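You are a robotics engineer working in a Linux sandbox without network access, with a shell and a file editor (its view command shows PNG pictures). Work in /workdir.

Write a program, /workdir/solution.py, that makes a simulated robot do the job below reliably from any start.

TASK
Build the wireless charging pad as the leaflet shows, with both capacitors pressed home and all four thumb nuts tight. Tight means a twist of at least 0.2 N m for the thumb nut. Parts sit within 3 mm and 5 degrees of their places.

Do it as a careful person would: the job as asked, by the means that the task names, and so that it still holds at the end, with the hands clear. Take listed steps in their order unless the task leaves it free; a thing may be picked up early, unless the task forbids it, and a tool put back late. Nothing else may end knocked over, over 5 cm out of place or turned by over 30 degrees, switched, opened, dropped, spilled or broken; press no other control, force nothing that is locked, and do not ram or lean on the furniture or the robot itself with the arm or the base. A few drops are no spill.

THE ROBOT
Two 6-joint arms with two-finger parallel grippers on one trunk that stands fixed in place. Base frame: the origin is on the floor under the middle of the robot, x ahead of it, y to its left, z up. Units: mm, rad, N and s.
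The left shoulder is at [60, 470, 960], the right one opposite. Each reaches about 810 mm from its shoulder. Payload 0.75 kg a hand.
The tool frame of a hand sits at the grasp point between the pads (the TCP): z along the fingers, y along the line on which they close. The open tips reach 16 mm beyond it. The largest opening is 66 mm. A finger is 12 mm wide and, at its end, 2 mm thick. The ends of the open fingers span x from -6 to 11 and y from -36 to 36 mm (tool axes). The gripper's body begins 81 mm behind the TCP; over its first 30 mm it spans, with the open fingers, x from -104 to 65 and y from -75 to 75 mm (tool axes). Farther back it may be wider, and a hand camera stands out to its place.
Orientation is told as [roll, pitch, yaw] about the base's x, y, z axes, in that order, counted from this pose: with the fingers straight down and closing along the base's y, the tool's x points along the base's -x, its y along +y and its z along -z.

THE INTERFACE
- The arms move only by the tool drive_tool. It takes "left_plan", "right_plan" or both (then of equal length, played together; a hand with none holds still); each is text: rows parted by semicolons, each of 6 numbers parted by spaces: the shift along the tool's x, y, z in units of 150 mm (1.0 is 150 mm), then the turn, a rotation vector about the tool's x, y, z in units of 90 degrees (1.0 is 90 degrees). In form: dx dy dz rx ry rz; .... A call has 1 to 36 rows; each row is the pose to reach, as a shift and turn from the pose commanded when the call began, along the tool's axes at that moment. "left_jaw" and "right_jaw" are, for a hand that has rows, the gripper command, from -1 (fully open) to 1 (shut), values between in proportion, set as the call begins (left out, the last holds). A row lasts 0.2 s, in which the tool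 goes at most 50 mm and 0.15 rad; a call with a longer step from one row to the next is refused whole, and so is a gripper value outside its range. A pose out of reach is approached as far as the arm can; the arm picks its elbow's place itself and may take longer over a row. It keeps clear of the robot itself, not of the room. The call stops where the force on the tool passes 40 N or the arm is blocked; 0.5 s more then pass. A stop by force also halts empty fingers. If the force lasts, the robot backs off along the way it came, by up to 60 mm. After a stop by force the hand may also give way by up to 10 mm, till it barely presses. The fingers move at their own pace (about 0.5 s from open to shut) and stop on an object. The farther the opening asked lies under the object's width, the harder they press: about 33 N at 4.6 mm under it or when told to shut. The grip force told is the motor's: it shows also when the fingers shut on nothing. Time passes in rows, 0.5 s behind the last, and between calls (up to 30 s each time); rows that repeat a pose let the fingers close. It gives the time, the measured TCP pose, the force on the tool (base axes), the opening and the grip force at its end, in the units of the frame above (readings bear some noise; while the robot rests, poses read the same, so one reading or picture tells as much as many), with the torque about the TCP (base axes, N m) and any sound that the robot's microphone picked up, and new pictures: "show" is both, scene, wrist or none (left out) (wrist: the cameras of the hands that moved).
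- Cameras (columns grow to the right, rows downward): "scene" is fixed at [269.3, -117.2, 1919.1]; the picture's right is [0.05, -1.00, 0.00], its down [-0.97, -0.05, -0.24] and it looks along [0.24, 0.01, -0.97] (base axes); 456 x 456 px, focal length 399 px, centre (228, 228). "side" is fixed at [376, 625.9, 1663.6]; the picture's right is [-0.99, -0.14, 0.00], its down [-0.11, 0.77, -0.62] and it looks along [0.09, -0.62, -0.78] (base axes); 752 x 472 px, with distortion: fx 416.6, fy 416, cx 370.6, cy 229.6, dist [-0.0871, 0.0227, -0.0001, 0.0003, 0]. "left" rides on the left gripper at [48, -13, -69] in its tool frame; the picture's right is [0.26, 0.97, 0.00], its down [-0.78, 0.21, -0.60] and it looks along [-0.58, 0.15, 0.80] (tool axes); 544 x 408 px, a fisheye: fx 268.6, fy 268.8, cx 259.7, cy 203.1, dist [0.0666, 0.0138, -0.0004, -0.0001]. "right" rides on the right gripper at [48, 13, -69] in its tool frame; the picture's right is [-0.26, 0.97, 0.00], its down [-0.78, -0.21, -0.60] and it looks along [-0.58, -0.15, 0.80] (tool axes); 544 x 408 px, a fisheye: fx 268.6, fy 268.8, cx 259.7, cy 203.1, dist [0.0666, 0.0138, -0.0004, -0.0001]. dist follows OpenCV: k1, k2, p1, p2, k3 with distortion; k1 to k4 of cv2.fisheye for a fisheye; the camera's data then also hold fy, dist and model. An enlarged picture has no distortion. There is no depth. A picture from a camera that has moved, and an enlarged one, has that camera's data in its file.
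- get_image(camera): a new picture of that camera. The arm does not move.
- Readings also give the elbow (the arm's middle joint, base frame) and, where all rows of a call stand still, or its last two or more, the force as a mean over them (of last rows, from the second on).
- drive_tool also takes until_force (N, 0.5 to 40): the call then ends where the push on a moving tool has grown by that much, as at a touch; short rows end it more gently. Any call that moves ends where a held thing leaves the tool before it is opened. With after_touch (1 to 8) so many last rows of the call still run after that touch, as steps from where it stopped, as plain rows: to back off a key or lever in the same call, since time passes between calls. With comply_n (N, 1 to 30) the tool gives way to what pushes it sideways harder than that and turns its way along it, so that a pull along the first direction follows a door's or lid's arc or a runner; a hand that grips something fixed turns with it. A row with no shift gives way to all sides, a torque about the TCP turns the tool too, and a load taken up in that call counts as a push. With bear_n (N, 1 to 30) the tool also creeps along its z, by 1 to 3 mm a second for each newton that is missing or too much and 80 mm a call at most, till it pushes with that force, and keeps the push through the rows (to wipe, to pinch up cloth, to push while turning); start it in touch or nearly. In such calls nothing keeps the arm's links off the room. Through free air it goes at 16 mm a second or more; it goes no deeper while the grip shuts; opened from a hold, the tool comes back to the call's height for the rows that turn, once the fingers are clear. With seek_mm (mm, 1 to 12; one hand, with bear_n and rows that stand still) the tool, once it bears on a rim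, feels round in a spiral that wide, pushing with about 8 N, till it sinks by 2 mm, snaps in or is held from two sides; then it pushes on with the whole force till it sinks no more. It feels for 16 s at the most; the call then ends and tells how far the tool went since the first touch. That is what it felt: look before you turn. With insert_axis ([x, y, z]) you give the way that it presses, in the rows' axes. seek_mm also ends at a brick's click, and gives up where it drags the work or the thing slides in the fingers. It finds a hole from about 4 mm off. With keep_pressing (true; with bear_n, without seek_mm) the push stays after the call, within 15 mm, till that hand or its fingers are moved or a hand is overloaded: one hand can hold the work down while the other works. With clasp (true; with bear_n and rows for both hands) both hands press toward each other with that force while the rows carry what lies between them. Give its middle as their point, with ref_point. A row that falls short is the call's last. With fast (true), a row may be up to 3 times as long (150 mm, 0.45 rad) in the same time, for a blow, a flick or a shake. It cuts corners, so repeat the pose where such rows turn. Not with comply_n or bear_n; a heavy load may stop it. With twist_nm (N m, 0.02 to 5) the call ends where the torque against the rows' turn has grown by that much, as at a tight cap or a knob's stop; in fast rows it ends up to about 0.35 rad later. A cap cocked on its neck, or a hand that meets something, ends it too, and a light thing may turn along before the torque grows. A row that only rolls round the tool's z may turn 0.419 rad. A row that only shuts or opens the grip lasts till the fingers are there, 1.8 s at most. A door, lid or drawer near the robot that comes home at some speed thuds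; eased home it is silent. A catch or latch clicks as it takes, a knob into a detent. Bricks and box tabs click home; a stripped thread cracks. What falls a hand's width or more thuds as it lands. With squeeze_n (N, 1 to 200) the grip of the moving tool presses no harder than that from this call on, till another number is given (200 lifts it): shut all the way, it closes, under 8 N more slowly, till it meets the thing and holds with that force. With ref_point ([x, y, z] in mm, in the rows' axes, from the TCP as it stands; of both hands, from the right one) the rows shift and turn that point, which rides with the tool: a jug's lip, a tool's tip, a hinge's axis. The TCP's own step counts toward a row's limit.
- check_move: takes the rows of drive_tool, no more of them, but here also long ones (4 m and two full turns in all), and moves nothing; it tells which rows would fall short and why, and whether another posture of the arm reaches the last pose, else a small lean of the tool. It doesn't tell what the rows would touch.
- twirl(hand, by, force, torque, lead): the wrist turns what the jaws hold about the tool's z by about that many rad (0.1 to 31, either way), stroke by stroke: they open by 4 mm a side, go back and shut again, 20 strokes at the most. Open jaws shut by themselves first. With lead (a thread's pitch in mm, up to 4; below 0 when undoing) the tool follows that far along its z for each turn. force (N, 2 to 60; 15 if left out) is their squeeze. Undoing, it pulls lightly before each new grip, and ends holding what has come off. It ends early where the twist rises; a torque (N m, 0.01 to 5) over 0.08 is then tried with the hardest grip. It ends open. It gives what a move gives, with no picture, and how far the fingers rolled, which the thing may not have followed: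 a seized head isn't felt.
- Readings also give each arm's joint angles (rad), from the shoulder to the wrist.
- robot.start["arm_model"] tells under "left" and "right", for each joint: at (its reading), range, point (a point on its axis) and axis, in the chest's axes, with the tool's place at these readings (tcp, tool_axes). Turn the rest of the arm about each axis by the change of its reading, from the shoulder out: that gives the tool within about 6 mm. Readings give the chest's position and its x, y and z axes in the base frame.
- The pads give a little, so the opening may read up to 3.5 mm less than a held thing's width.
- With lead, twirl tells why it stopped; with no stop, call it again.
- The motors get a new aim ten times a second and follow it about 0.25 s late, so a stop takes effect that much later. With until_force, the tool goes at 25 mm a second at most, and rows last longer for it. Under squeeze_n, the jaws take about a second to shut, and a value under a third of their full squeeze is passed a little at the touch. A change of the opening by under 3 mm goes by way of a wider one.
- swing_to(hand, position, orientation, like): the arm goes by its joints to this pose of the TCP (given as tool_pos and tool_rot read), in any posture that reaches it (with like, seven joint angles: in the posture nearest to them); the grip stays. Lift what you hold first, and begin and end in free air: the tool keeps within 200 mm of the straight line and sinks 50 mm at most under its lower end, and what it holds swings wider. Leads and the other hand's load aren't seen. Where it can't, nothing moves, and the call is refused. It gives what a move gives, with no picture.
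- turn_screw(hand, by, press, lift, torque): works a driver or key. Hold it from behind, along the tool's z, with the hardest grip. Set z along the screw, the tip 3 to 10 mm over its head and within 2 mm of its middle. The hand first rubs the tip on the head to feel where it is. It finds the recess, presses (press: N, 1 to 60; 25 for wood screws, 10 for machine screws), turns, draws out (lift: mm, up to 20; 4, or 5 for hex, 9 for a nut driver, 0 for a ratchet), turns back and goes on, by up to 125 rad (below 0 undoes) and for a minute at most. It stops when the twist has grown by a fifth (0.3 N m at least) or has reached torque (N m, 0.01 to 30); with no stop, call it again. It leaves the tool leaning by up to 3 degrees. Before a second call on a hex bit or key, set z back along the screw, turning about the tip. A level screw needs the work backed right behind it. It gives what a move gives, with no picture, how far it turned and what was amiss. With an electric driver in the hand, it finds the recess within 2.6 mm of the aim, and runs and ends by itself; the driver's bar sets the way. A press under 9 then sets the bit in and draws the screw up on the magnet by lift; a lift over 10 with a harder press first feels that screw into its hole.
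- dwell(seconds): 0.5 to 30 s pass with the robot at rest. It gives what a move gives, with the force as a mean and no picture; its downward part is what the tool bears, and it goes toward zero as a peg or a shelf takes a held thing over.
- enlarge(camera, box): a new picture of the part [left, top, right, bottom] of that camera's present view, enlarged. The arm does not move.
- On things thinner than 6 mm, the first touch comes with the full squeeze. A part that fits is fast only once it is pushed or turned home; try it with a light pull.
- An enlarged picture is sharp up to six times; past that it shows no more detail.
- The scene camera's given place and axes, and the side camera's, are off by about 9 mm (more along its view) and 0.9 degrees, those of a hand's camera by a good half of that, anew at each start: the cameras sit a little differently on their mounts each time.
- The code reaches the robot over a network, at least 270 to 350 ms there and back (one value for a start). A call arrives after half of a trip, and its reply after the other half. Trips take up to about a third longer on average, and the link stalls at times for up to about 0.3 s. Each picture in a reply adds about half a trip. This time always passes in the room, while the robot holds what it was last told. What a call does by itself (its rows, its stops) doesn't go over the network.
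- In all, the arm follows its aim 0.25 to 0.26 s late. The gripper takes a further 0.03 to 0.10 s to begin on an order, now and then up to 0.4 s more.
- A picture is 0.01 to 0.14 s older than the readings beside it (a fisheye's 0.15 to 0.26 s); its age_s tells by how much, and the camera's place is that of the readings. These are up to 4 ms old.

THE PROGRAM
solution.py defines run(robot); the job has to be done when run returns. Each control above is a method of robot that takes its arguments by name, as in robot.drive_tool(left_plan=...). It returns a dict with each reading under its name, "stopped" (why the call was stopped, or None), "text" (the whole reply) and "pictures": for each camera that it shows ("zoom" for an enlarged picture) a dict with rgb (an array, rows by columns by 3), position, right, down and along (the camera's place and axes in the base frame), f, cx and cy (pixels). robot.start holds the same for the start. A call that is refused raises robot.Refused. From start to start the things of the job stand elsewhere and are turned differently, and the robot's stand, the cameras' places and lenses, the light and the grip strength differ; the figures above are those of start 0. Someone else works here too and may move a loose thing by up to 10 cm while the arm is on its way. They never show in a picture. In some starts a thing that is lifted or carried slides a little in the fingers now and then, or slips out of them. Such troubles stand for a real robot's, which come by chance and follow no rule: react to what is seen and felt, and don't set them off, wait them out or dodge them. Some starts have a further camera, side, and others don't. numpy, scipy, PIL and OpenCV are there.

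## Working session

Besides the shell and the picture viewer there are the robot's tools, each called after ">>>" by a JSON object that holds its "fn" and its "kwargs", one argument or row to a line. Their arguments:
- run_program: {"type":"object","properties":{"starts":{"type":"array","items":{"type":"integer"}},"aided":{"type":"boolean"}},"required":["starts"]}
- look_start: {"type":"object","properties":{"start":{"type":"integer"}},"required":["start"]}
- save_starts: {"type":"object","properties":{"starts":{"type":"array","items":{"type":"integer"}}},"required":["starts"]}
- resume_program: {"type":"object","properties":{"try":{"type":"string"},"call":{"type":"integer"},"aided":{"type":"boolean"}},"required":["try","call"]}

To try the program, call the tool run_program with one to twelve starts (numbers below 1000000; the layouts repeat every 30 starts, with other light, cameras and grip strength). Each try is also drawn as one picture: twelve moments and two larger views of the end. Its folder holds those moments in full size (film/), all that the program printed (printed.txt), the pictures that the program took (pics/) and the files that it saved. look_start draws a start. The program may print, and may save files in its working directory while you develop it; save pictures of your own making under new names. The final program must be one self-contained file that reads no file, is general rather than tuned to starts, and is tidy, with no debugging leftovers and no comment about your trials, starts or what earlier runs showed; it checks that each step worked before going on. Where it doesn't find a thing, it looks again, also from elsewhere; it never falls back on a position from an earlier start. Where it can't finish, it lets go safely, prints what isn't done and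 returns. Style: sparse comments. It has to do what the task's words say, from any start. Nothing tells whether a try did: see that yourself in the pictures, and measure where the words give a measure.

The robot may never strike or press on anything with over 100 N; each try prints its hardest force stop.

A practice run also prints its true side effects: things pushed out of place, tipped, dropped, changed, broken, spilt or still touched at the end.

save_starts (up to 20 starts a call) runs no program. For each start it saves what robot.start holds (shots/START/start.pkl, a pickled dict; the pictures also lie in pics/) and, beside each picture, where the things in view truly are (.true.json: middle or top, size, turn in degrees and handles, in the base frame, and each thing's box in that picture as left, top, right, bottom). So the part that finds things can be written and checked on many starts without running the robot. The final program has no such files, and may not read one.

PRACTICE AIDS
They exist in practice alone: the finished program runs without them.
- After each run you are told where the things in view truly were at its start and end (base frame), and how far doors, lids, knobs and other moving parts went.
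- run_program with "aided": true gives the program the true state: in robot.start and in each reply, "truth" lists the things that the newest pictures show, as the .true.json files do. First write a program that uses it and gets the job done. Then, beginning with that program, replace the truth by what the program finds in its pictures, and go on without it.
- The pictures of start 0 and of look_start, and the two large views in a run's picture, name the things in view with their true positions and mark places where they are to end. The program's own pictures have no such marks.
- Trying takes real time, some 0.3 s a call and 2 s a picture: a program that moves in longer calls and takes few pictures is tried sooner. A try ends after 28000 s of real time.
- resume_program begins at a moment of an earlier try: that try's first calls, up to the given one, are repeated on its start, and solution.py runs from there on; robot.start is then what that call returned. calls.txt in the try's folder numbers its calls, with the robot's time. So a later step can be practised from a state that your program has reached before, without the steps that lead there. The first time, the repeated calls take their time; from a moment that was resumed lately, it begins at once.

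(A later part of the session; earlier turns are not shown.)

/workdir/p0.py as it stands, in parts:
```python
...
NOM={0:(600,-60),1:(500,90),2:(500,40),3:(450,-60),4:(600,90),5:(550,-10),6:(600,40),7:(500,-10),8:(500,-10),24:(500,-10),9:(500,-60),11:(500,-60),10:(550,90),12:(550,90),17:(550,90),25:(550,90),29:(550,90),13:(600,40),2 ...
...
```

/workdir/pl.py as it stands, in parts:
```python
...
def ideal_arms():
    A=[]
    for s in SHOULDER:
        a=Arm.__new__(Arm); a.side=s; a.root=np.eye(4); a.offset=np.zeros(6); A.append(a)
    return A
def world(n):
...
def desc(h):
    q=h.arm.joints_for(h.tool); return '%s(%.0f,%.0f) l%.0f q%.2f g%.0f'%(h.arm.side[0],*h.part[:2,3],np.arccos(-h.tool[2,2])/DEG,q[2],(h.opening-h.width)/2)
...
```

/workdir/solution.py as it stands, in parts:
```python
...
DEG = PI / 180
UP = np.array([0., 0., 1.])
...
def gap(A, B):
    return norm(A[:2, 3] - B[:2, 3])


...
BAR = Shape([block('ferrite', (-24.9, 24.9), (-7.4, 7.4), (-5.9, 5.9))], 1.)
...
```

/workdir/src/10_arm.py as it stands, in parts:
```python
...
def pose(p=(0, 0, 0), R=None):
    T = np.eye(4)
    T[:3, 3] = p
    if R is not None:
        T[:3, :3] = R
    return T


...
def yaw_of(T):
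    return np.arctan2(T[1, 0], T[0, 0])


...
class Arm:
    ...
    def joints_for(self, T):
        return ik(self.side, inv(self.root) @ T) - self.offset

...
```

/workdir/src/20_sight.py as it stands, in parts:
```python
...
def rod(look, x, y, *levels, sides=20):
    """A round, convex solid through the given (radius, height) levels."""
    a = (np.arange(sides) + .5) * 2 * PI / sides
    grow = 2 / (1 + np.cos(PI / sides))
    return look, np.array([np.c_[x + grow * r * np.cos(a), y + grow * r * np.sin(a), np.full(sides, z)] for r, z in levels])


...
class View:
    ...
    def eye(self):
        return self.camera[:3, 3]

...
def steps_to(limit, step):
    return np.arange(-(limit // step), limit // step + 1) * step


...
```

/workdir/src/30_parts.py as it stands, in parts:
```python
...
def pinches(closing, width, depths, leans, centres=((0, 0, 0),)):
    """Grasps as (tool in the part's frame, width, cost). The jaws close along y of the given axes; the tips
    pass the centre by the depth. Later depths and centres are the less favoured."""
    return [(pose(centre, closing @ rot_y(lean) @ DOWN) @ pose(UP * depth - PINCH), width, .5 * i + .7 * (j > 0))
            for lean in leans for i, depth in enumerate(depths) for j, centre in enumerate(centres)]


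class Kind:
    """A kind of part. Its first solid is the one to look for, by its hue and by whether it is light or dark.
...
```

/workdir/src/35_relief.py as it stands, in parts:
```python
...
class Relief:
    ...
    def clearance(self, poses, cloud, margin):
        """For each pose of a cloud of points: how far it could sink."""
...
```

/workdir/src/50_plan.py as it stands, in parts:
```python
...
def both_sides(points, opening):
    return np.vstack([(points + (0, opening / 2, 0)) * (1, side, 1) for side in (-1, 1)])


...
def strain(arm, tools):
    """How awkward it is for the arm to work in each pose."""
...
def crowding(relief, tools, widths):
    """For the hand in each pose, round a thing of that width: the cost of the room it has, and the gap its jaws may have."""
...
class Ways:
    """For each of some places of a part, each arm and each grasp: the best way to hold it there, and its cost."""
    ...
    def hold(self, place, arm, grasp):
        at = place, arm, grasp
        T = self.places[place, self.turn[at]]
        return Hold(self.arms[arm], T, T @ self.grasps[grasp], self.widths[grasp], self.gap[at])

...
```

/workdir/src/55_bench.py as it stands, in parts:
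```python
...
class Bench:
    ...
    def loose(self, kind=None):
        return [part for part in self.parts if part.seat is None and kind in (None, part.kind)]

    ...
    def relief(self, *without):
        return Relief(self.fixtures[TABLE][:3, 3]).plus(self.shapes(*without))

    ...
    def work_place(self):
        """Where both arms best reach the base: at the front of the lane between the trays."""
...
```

```bash
cd /workdir; cat d1.py p0.py e6.py x7.py
```

```text
exec(open('/workdir/p0.py').read())
def reshot(A,v,p):
    a=A[v.side]; tool=a.root@fk(a.side,v.joints+a.offset); w=copy.copy(v); w.camera=tool@a.mount; w.others=[(v.others[0][0],tool)]; return w
def survey(run,show=False):
    L,A,V,base,truth,X=load(run); t0=time.time(); sight=[]
    for s,a in A.items():
        a.fingers=find_fingers(a,[pic_of(e,s) for e in L if s in e['r']['pictures']][:2])
        g=white_balance([v.among([(BASE,base)]) for v in V if v.side==s and v.tag=='cal'],base)
        for v in V:
            if v.side==s:
                v.gain=np.float32(g); v.joints=ik(s,inv(a.root)@v.tool)-a.offset
                if v.tag!='survey':
                    f=Fit([v],BASE,base,belief(40,40,40,.3,.3,.3),5.)
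                    if f.support>.6: sight.append((a,v,BASE,f))
    S=[v for v in V if v.tag=='survey']; W=[v.among([(BASE,base)]) for v in S]
    F=find_fixtures(W,base[:2,3]); n=int(run.split('start')[1])
    for v in W:
        tr=max(TRAYS,key=lambda t:-norm(apply(F[t],t.balls[0,:3])-v.eye))
        f=Fit([v.among([(TABLE,F[TABLE])])],tr,F[tr],belief(20,20,20,.1,.1,.1),6.)
        if f.support>.4 and f.count>120: sight.append((A[v.side],v,tr,f))
    P=calibrate(list(A.values()),sight,{BASE:base,**{t:F[t] for t in TRAYS}}); base=P.pop(BASE); F.update(P); X=base@inv(truth_base(truth))
    W=[reshot(A,v,None).among([(BASE,base)]) for v in S]; st=F[TABLE]
    print(run,len(sight),*[difference(F[t],X@flat(*NOM[n],740))[[0,1,5]]*[1,1,57] for t in TRAYS+[TABLE]],'%.1fs'%(time.time()-t0))
    W=[v.among(list(F.items())+[(BACKDROP,st)]) for v in W]; relief=Relief(st[:3,3]).plus(list(F.items())+[(BASE,base)]); out=[]
    for kind in (COIL,COVER,CAPACITOR,NUT,SPACER,BAR):
        fits=find_parts(W,kind,len(kind.seats),st[:2,3],(260,600),relief,Relief(st[:3,3]).plus([(BACKDROP,st)])); msg=''
        for k,f in enumerate(fits):
            T=inv(X)@f.pose; c=apply(T,(kind.shape.corners.min(0)+kind.shape.corners.max(0))/2)
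            tt=[t for t in truth if NAMES.get(t['name']) is kind]; t=min(tt,key=lambda t:norm(c-t['centre'])); d=norm(c-t['centre'])
            msg+=' | %s%.2f %.2f %s%s'%('X ' if k>=len(kind.seats) else '',f.support,f.merit,'%.1f'%d if d<20 else '-','' if f.flat else ' T')
            if kind is CAPACITOR or abs(T[2,2])<.99: msg+=' %.0f/%d'%(tilt_of(T)/DEG,t['tilt'])
            if kind is CAPACITOR: msg+=' top%.2f'%right_way_up(f.views,f.pose)
        print('  ',kind.name[:6],len(fits),msg); fits=fits[:len(kind.seats)]; out+=[(kind,f) for f in fits]
        W=[v.among((kind.shape,f.pose) for f in fits) for v in W]
    print('   %.1fs'%(time.time()-t0))
    pickle.dump(dict(base=base,fixtures=[F[t] for t in [TABLE]+TRAYS],parts=[(k.name,f.pose,f.flat) for k,f in out]),open(f'v/world{n}.pkl','wb'))
    return out
if __name__=='__main__':
    for s in sys.argv[1:]: survey(f'010_start{s}',len(sys.argv)==2)
exec(open('/workdir/geo.py').read())
for f in ('30_parts','35_relief','40_find','45_detect','50_plan','55_bench'): exec(compile(open(f'/workdir/src/{f}.py').read(),f,'exec'))
NOM={0:(600,-60),1:(500,90),2:(500,40),3:(450,-60),4:(600,90),5:(550,-10),6:(600,40),7:(500,-10),8:(500,-10),24:(500,-10),9:(500,-60),11:(500,-60),10:(550,90),12:(550,90),17:(550,90),25:(550,90),29:(550,90),13:(600,40),21:(600,40),14:(500,90),15:(500,90),16:(500,90),20:(500,90),18:(500,40),19:(500,40),27:(500,40),22:(550,40),23:(500,-110),26:(600,90),28:(600,90)}
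NAMES={'ferrite bar':BAR,'copper coil':COIL,'film capacitor':CAPACITOR,'spacer':SPACER,'clear cover':COVER,'thumb nut':NUT}
class Fake:
    def __init__(s,start): s.start=start
def full(e):
    r=dict(e['r']); r['pictures']={k:pic_of(e,k) for k in r['pictures']}; return r
def arms_of(L,cal=None):
    r=full(L[0]); A={s:Arm(Fake(r),s) for s in SHOULDER}
    if cal:
        for s,a in A.items(): a.offset,a.root,a.mount,a.told_mount=cal['arms'][s]
    return A
def view_at(a,p,w=66.):
    q=ik(a.side,camera_pose(p)@inv(a.told_mount)); tool=a.root@fk(a.side,q+a.offset)
    v=View(p,tool@a.mount,[(fingers(w),tool)]); v.tool=tool; return v
def truth_base(truth):
    b=[t for t in truth if t['name']=='pad base'][0]
    return flat(*b['centre'][:2],751,(b['yaw']+90)*DEG)@flat(-24,0,0)
def load(run):
    L=load_log(f'runs/{run}/log.pkl'); cal=pickle.load(open(f'runs/{run}/cal.pkl','rb'))
    if cal['base'][2,3]<745:
        cal['base']=raised(cal['base'],11); cal['arms']={s:(v[0],raised(v[1],1),v[2],v[3]) for s,v in cal['arms'].items()}
    A=arms_of(L,cal); V=[]; side=None
    for e in L[1:]:
        for k in e['r']['pictures']:
            if k in A: side=k
            if k in A or k=='zoom':
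                v=view_at(A[side],pic_of(e,k),e['r'].get(side+'_gripper_width',66.)); v.tag,v.kind,v.side,v.n=e['tag'],k,side,e['n']; V.append(v)
    truth=L[0]['r'].get('truth'); X=np.eye(4)
    if truth: X=cal['base']@inv(truth_base(truth))
    return L,A,V,cal['base'],truth,X
def view_of(arm, picture=None):
    tool = arm.tool
    return View(picture or arm.picture, tool @ arm.mount, [(fingers(arm.width), tool)])

def looking_at(arm, point, distance, turn=0., lean=0., cant=0., ray=(0, -.33, 1)):
    away = np.asarray(point) - SHOULDER[arm.side]
    for extra in np.arange(0, .7, .05):
        T = tool_at((0, 0, 0), np.arctan2(away[1], away[0]) + turn, lean, cant)
        T = pose(R=rot_exp(unit(np.cross(away, UP)) * extra)) @ T
        T = shifted(T, point - apply(T @ arm.mount, unit(np.array(ray)) * distance))
        if arm.joints_for(T)[2] > .6: break
    return T

def run(robot):
    robot=Spy(robot)
    A=[Arm(robot,s) for s in SHOULDER]
    for a in A: a.sync()
    park={'left':tool_at((300,450,1000)),'right':tool_at((300,-450,1000))}
    A[1].move(park['right']); base=None; sight=[]
    for a in A:
        sg=1 if a.side=='left' else -1
        robot.tag='first'
        a.move(looking_at(a,(490,0,BENCH) if base is None else base[:3,3],370,sg*.5),hold=1,look=True,jaw=66.)
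        a.fingers=find_fingers(a,[a.picture,robot.start['pictures'][a.side]]); a.mount=inv(a.fingers.pose)@a.told_mount
        v=view_of(a); f=find_base(v,(490,0),200,np.arange(0,360,4)*DEG)
        print(a.side,'fingers %.2f'%a.fingers.support,f and f.support)
        if f is None: return
        sight.append((a,camera_pose(a.picture),v.camera,f)); base=calibrate(A[:A.index(a)+1],sight,f.pose if base is None else base)
        robot.tag='cal'
        for turn,lean,cant,d in ((0,.45,0,260),(-.9,0,0,220),(-.5,.3,-.25,230),(0,0,0,190),(.7,.3,.25,230),(1.3,0,0,260)):
            a.move(looking_at(a,apply(base,(10,0,10)),d,sg*turn,lean,sg*cant),hold=1,look=True); v=view_of(a)
            f=find_base(v,base[:2,3],40,yaw_of(base)+np.arange(-6,7,3)*DEG)
            if f: 
                sight.append((a,camera_pose(a.picture),v.camera,f)); print('  %.2f'%f.support,difference(f.pose,base)*[1,1,1,57,57,57])
                base=calibrate(A[:A.index(a)+1],sight,base)
        robot.tag='survey'; c=apply(base,(24,0,0))
        for dx,dy in ((-160,20),(-160,230),(-30,230),(120,250),(140,440),(-10,440),(-160,440)):
            P=c+[dx,sg*dy,0]; away=P-SHOULDER[a.side]
            a.move(looking_at(a,P,310,-np.arctan2(away[1],away[0])-sg*.25,0,ray=(0,-.5,1)),hold=1,look=True)
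        a.move(park[a.side])
    print(a.reply['time'],[x.offset*57 for x in A],base[:3,3],yaw_of(base)*57.3)
    pickle.dump(dict(base=base,arms={a.side:(a.offset,a.root,a.mount,a.told_mount) for a in A}),open('cal.pkl','wb'))
def view_of(arm, picture=None, others=()):
    tool = arm.tool
    return View(picture or arm.picture, tool @ arm.mount, [(fingers(arm.width), tool)]+list(others))

def looking_at(arm, point, distance, turn=0., lean=0., cant=0., ray=(0, -.33, 1)):
    away = np.asarray(point) - SHOULDER[arm.side]
    for extra in np.arange(0, .7, .05):
        T = tool_at((0, 0, 0), np.arctan2(away[1], away[0]) + turn, lean, cant)
        T = pose(R=rot_exp(unit(np.cross(away, UP)) * extra)) @ T
        T = shifted(T, point - apply(T @ arm.mount, unit(np.array(ray)) * distance))
        if arm.joints_for(T)[2] > .6: break
    return T
K=np.array([1,1,1,57.3,57.3,57.3])
park={'left':tool_at((300,450,1000)),'right':tool_at((300,-450,1000))}
def setup(robot):
    A=[Arm(robot,s) for s in SHOULDER]
    for a in A: a.sync()
    A[1].move(park['right']); base=None; sight=[]
    for a in A:
        sg=1 if a.side=='left' else -1
        a.move(looking_at(a,(490,0,BENCH) if base is None else base[:3,3],370,sg*.5),hold=1,look=True,jaw=66.)
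        a.fingers=find_fingers(a,[a.picture,robot.start['pictures'][a.side]]); a.mount=inv(a.fingers.pose)@a.told_mount
        v=view_of(a); f=find_base(v,(490,0),200,np.arange(0,360,4)*DEG)
        sight.append((a,camera_pose(a.picture),v.camera,f)); base=calibrate(A[:A.index(a)+1],sight,f.pose if base is None else base)
        for turn,lean,cant,d in ((0,.45,0,260),(-.9,0,0,220),(-.5,.3,-.25,230),(0,0,0,190),(.7,.3,.25,230),(1.3,0,0,260)):
            a.move(looking_at(a,apply(base,(10,0,10)),d,sg*turn,lean,sg*cant),hold=1,look=True); v=view_of(a)
            f=find_base(v,base[:2,3],40,yaw_of(base)+np.arange(-6,7,3)*DEG)
            if f: 
                sight.append((a,camera_pose(a.picture),v.camera,f)); base=calibrate(A[:A.index(a)+1],sight,base)
        a.move(park[a.side])
    pickle.dump(dict(base=base,arms={a.side:(a.offset,a.root,a.mount,a.told_mount) for a in A}),open('cal.pkl','wb'))
    b=[t for t in robot.start['truth'] if t['name']=='pad base'][0]
    return A,base,base@inv(flat(*b['centre'][:2],740,(b['yaw']+90)*DEG)@flat(-24,0,0))
def coarse(views,shape,T,sh=8,turn=0):
    G=[nudged(T,np.r_[d[:2],0,0,0,d[2]]) for d in grid(steps_to(sh,1.),steps_to(sh,1.),steps_to(turn*DEG,3*DEG) if turn else [0])]
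    s=sum(o.scores(G,3.) for o in (Outline(v,shape,T,120) for v in views) if len(o)); return G[s.argmax()]
def st(a,msg=''):
    print('%d t%.0f %s'%(a.robot.n,a.reply['time'],msg),'w%.1f g%.0f'%(a.width,a.reply[a.side+'_grip_force']),'F',a.force.round(0),'M',a.moment,a.reply['stopped'] or '',a.reply.get('sound',''))
def tip_at(p,yaw,lean): return tool_at(p,yaw,lean)@pose((-3.7,0,-16))
def pick(a,shape,P,G,jaw,turn=6,lift=70):
    a.robot.tag='pre'; a.move(raised(a.tool,0),raised(P@G,110)); a.move(raised(P@G,45),jaw=jaw,hold=1,look=True)
    v=view_of(a); f=Fit([v],shape,P,belief(6,6,.4,.01,.01,.1),5,coarse([v],shape,P,10,turn))
    print('pre %.2f'%f.support,difference(f.pose,P)*K); P=f.pose
    a.robot.tag='grasp'; a.move(P@G,step=15); a.settle(P@G,1.,2); print('at',difference(a.tool,P@G)*K); held=inv(a.tool)@P
    a.drive([a.aim]*5,jaw=0,look=True); st(a,'shut')
    a.robot.tag='held'; a.move(raised(a.tool,lift),look=True,hold=1); st(a,'lifted')
    return inhand(a,shape,held)
def inhand(a,shape,held):
    f=Fit([view_of(a)],shape,a.tool@held,belief(2,2,2,.06,.06,.06),7); print('inhand %.2f'%f.support,difference(inv(a.tool)@f.pose,held)*K,np.diag(np.linalg.inv(f.weight))**.5*K)
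    return inv(a.tool)@f.pose
def hover(a,shape,held,base,seat,up,high=70):
    a.robot.tag='hover'
    a.move(raised(base@seat@inv(held),high)); a.move(raised(base@seat@inv(held),up+4),look=True,hold=1)
    held=inhand(a,shape,held)
    f=Fit([view_of(a,others=[(shape,a.tool@held)])],BASE,base,belief(2,2,1,.005,.005,.02),5); print('base %.2f'%f.support,f.count,difference(f.pose,base)*K); base=f.pose
    goal=raised(base@seat@inv(held),up); n=a.robot.n; a.settle(goal,.5,6); print('settled',a.robot.n-n,difference(a.tool,goal)*K,'q2 %.2f'%a.q[2]); st(a)
    return base@seat@inv(held),held
def release(a,jaw,up=60):
    a.robot.tag='release'; a.drive([a.aim]*4,jaw=jaw,look=True); a.move(raised(a.tool,up),look=True,hold=1)
def check(a,shape,T,base):
    f=Fit([view_of(a,others=[(BASE,base)])],shape,T,belief(3,3,3,.06,.06,.06),6); print('check %.2f'%f.support,difference(f.pose,T)*K)
```

View /workdir/start0/pics/000_scene.png

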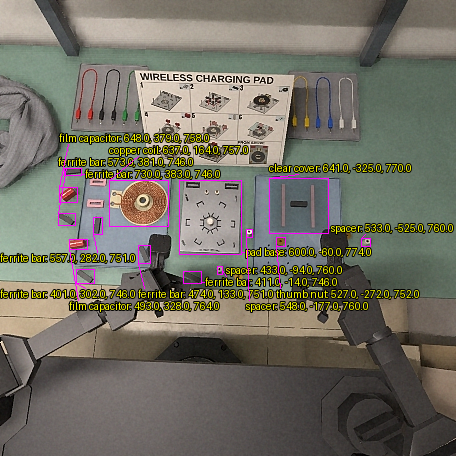

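```bash
cd /workdir; cat geo.py mont.py d2.py; df -h . | tail -1; du -sh runs; cat > t.py <<'E'
exec(open('/workdir/pl.py').read())
for n in range(30):
    b=world(n); g=b.work_place(); print(n,NOM[n],(b.base[:2,3]).round(),round(yaw_of(b.base)/DEG),g[:2,3].round(),end=' | ' if n%2==0 else '\n')
E
OMP_NUM_THREADS=1 python3 t.py; cat e9.py
```

```text
exec(open('/workdir/off.py').read()); exec(open('/workdir/src/20_sight.py').read())
from mont import mont
def draw(view, items, scale=2, gamma=.75):
    im=np.clip(view.rgb,0,255); im=(255*(im/255.)**gamma).astype(np.uint8)[:,:,::-1]
    im=cv2.resize(im,None,fx=scale,fy=scale,interpolation=cv2.INTER_CUBIC)
    for o,T in items:
        if not len(o): continue
        if not hasattr(o,'found'): o.search(T,2.)
        px=view.project(apply(T,o.points)); e,_=o.errors(T)
        for p,m,x in zip(px,o.merit,e):
            c=(0,255,0) if m>0 and abs(x)<.8 else (0,200,255) if m>0 else (255,0,255)
            cv2.circle(im,tuple(np.round(((p+.5)*scale-.5)*8).astype(int)),6,c,-1,cv2.LINE_AA,3)
    return im
def wire(im,view,solids,T,scale=2,col=(0,255,255)):
    for _,r in solids:
        for a,b in ((r,np.roll(r,-1,1)),(r[:-1],r[1:])):
            for p,q in zip(a.reshape(-1,3),b.reshape(-1,3)):
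                px=view.project(apply(T,np.linspace(p,q,12)))
                cv2.polylines(im,[np.round(((px+.5)*scale-.5)*8).astype(np.int32)],False,col,1,cv2.LINE_AA,3)
    return im
def bundle(make,G,groups,poses,free,reaches,prior=None,sig=1.5,quiet=False):
    """groups: list of lists of views sharing a pose."""
    G=dict(G); G0=dict(G); names=list(free); P0=list(poses); poses=list(poses)
    for reach in reaches:
        S=Shape(make(G),1.); D=[]
        for n in names:
            H=dict(G); H[n]+=1e-3; D.append((np.vstack([r.reshape(-1,3) for _,r in make(H)])-S.corners)/1e-3)
        D=np.array(D); m=len(names); N=m+6*len(groups); A=np.zeros((N,N)); b=np.zeros(N); outs=[]; sup=[]
        for k,(vs,T) in enumerate(zip(groups,poses)):
            outs.append([])
            for v in vs:
                o=Outline(v,S,T,2500); outs[-1].append(o)
                if len(o)<5: continue
                sc=v.focal[0]/268.6; w=max(reach*sc**.7,2.); o.search(T,w); e,J=o.errors(T)
                en,sh=S.ends[o.index],S.share[o.index]
                dP=(D[:,en[:,0]]*(1-sh)+D[:,en[:,1]]*sh)@T[:3,:3].T
                Jg=(dP*J[:,:3]).sum(2).T; JJ=np.c_[Jg,J]; t=o.merit/(1+(e/(.35*w))**2)**2/20
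                idx=np.r_[np.arange(m),m+6*k+np.arange(6)]
                A[np.ix_(idx,idx)]+=JJ.T@(JJ*t[:,None]); b[idx]+=JJ.T@(t*e); sup.append(np.mean((o.merit>0)*(np.abs(e)<1)))
            pr=belief(20,20,20,.1,.1,.1) if prior is None else prior; s=slice(m+6*k,m+6*k+6); A[s,s]+=pr; b[s]-=pr@difference(T,P0[k])
        for i,n in enumerate(names): A[i,i]+=1/sig**2; b[i]-=(G[n]-G0[n])/sig**2
        x=np.linalg.solve(A,b); C=np.linalg.inv(A)
        for i,n in enumerate(names): G[n]+=x[i]
        poses=[nudged(T,x[m+6*k:m+6*k+6]) for k,T in enumerate(poses)]
    if not quiet: print('sup %.2f '%np.mean(sup)+' '.join('%s=%.2f(%.2f)'%(n,G[n],C[i,i]**.5) for i,n in enumerate(names)))
    return G,poses,outs
def crop(view,outline,T,half=32,scale=3,text=''):
    c=view.project(T[:3,3]); M=np.float32([[scale,0,scale*(half-c[0]+.5)-.5],[0,scale,scale*(half-c[1]+.5)-.5]])
    im=cv2.warpAffine(np.uint8(255*(np.clip(view.rgb*view.gain,0,255)/255.)**.8),M,(2*half*scale,)*2,flags=cv2.INTER_CUBIC)[:,:,::-1].copy()
    if outline is not None and len(outline):
        if not hasattr(outline,'found'): outline.search(T,2.)
        px=view.project(apply(T,outline.points)); e,_=outline.errors(T)
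        for p,m,x in zip(px,outline.merit,e):
            col=(0,255,0) if m>0 and abs(x)<.8 else (0,200,255) if m>0 else (255,0,255)
            cv2.circle(im,tuple(np.round((M@np.r_[p,1])*8).astype(int)),5,col,-1,cv2.LINE_AA,3)
    cv2.putText(im,text,(2,12),0,.42,(0,255,255),1); return im
def crops(fit,n=3,text='',**kw):
    ims=[crop(o.view,o,fit.pose,text=text if k==0 else '',**kw) for k,o in enumerate(fit.outlines[:n])]
    return ims+[np.zeros_like(ims[0])]*(n-len(ims))
import sys,cv2,numpy as np
def mont(files,out,cols=3,scale=1.0,label=True):
    ims=[cv2.imread(f) if isinstance(f,str) else f for f in files]
    ims=[cv2.resize(i,None,fx=scale,fy=scale,interpolation=cv2.INTER_CUBIC if scale>1 else cv2.INTER_AREA) if scale!=1 else i.copy() for i in ims]
    h=max(i.shape[0] for i in ims); w=max(i.shape[1] for i in ims)
    rows=(len(ims)+cols-1)//cols
    M=np.zeros((rows*h,cols*w,3),np.uint8)
    for k,i in enumerate(ims):
        if label and isinstance(files[k],str): cv2.putText(i,files[k].split('/')[-1][:-4],(3,12),0,0.45,(0,255,255),1)
        M[k//cols*h:k//cols*h+i.shape[0],k%cols*w:k%cols*w+i.shape[1]]=i
    cv2.imwrite(out,M)
if __name__=='__main__':
    mont(sys.argv[4:],sys.argv[1],int(sys.argv[2]),float(sys.argv[3]))
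exec(open('/workdir/d1.py').read().split("if __name__")[0])
ims=[]
for s in sys.argv[2:]:
    out=survey(f'010_start{s}')
    for k,f in out:
        if k.name[:3] in sys.argv[1]: ims+=crops(f,text='%s %.2f %.2f'%(s,f.support,f.merit),half=36,scale=2)
mont(ims,'v/a.png',9,1)
/dev/vda        252G  2.3G   79G   3% /
744M	runs
0 (600, -60) [570. -61.] 0 [435. -29.] | 1 (500, 90) [473.  74.] 4 [390.  59.]
2 (500, 40) [476.  40.] 0 [390.   9.] | 3 (450, -60) [422. -53.] -3 [390. -29.]
4 (600, 90) [565.  77.] 2 [440.  59.] | 5 (550, -10) [518.  -4.] 4 [390.   0.]
6 (600, 40) [570.  37.] -1 [434.  -0.] | 7 (500, -10) [453.  -6.] 1 [390.   0.]
8 (500, -10) [515. -15.] -4 [390.   0.] | 9 (500, -60) [462. -51.] -4 [390. -32.]
10 (550, 90) [511.  89.] -8 [390.  59.] | 11 (500, -60) [470. -35.] 1 [390. -26.]
12 (550, 90) [532. 105.] 1 [390.  59.] | 13 (600, 40) [564.  28.] 2 [441.   8.]
14 (500, 90) [476.  90.] 0 [390.  59.] | 15 (500, 90) [535.  82.] 168 [390.  62.]
16 (500, 90) [479.  86.] -1 [390.  56.] | 17 (550, 90) [511.  93.] 5 [390.  59.]
18 (500, 40) [483.  27.] 2 [390.   9.] | 19 (500, 40) [478.  55.] 0 [390.   9.]
20 (500, 90) [473.  84.] -3 [390.  59.] | 21 (600, 40) [544.  26.] 5 [440.   9.]
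22 (550, 40) [528.  25.] 2 [391.  10.] | 23 (500, -110) [ 459. -101.] 5 [390. -79.]
24 (500, -10) [483. -11.] -2 [390.  -0.] | 25 (550, 90) [522.  90.] 0 [390.  59.]
26 (600, 90) [580.  75.] 4 [445.  57.] | 27 (500, 40) [469.  31.] 0 [390.   9.]
28 (600, 90) [577.  90.] 0 [441.  59.] | 29 (550, 90) [517.  99.] 5 [390.  59.]
def run(robot):
    robot=Spy(robot); (L,R),base,X=setup(robot); robot.tag='hand'
    R.move(tool_at((360,-130,1060),1.1,1.0))
    for yaw in (1.1,-.47,-2.04,-3.3):
        L.move(tool_at((440,70,1010),yaw),hold=2,look=True); R.move(R.tool,hold=1,look=True)
```

```bash
cd /workdir; cat > t.py <<'E'
exec(open('/workdir/pl.py').read())
POST=Kind('post',[rod('white',0,0,(10,0),(10,28))],'grey',1,[np.eye(4)],[UP],[g for spin in SPINS for g in pinches(spin[:3,:3],30,(6,),steps_to(48,6)*DEG,[(0,0,16)])],[],0,0)
A=ideal_arms()
for n in range(30):
    b=world(n); g=b.work_place(); w=Ways(A,b.relief(),POST,[b.base]); c=w.cost[0]+[strain(a,g@POST.grasps) for a in A]
    k=np.unravel_index(c.argmin(),c.shape); print(n,'%.1f'%c.min(),desc(w.hold(0,*k)),end=' | ' if n%3<2 else '\n')
b=world(26); p=max(b.loose(BAR),key=lambda p:p.pose[0,3]); print(p.pose,b.fixtures[TABLE][:3,3]); r=b.relief(p)
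T=(p.pose@BAR.turns)[:,None]@BAR.grasps; T=T.reshape(-1,4,4); W=np.tile(BAR.widths,4); s=strain(A[0],T); q=A[0].joints_for(T)
ok=s<NEVER; print(ok.sum(), q[T[:,2,2]<-.6,2].max()); 
if ok.any(): print(crowding(r,T[ok],W[ok])[0].min(), r.clearance(T[ok],PALM,8).max(),r.clearance(T[ok],both_sides(KNUCKLE,25),4).max(),r.clearance(T[ok],both_sides(TIP,25),1).max())
print([(o.kind.name,o.pose[:3,3].round()) for o in b.parts if gap(o.pose,p.pose)<150])
E
OMP_NUM_THREADS=1 python3 t.py
```

```text
0 1.7 r(570,-61) l24 q0.67 g9 | 1 0.2 l(473,74) l12 q1.00 g9 | 2 0.4 l(476,40) l18 q0.96 g9
3 0.0 r(422,-53) l6 q0.98 g9 | 4 1.0 l(565,77) l24 q0.80 g9 | 5 1.7 r(518,-4) l24 q0.67 g9
6 2.4 l(570,37) l36 q0.90 g9 | 7 0.5 r(453,-6) l18 q0.89 g9 | 8 1.1 r(515,-15) l24 q0.77 g9
9 0.2 r(462,-51) l12 q0.93 g9 | 10 0.3 l(511,89) l12 q0.86 g9 | 11 0.4 r(470,-35) l18 q0.97 g9
12 0.4 l(532,105) l12 q0.81 g9 | 13 2.4 l(564,28) l30 q0.73 g9 | 14 0.1 l(476,90) l6 q0.90 g9
15 0.6 l(535,82) l18 q0.85 g9 | 16 0.1 l(479,86) l6 q0.86 g9 | 17 0.2 l(511,93) l12 q0.88 g9
18 0.5 l(483,27) l18 q0.86 g9 | 19 0.3 l(478,55) l12 q0.87 g9 | 20 0.1 l(473,84) l6 q0.89 g9
21 1.9 l(544,26) l24 q0.64 g9 | 22 1.2 l(528,25) l24 q0.75 g9 | 23 0.0 r(459,-101) l6 q1.04 g9
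24 0.7 r(483,-11) l24 q0.92 g9 | 25 0.4 l(522,90) l18 q0.93 g9 | 26 1.6 l(580,75) l24 q0.68 g9
27 0.4 l(469,31) l18 q0.95 g9 | 28 1.1 l(577,90) l24 q0.78 g9 | 29 0.3 l(517,99) l12 q0.87 g9
[[  0.33  -0.25   0.91 770.13]
 [  0.94   0.07  -0.33 528.17]
 [  0.01   0.97   0.26 745.16]
 [  0.     0.     0.     1.  ]] [604.86  88.44 740.01]
4 0.7286906890887177
1000.0 -9.48944091796875 -11.62591552734375 0.23193359375
[('capacitor', array([693., 530., 761.])), ('capacitor', array([669., 438., 758.])), ('ferrite bar', array([770., 528., 745.]))]
```

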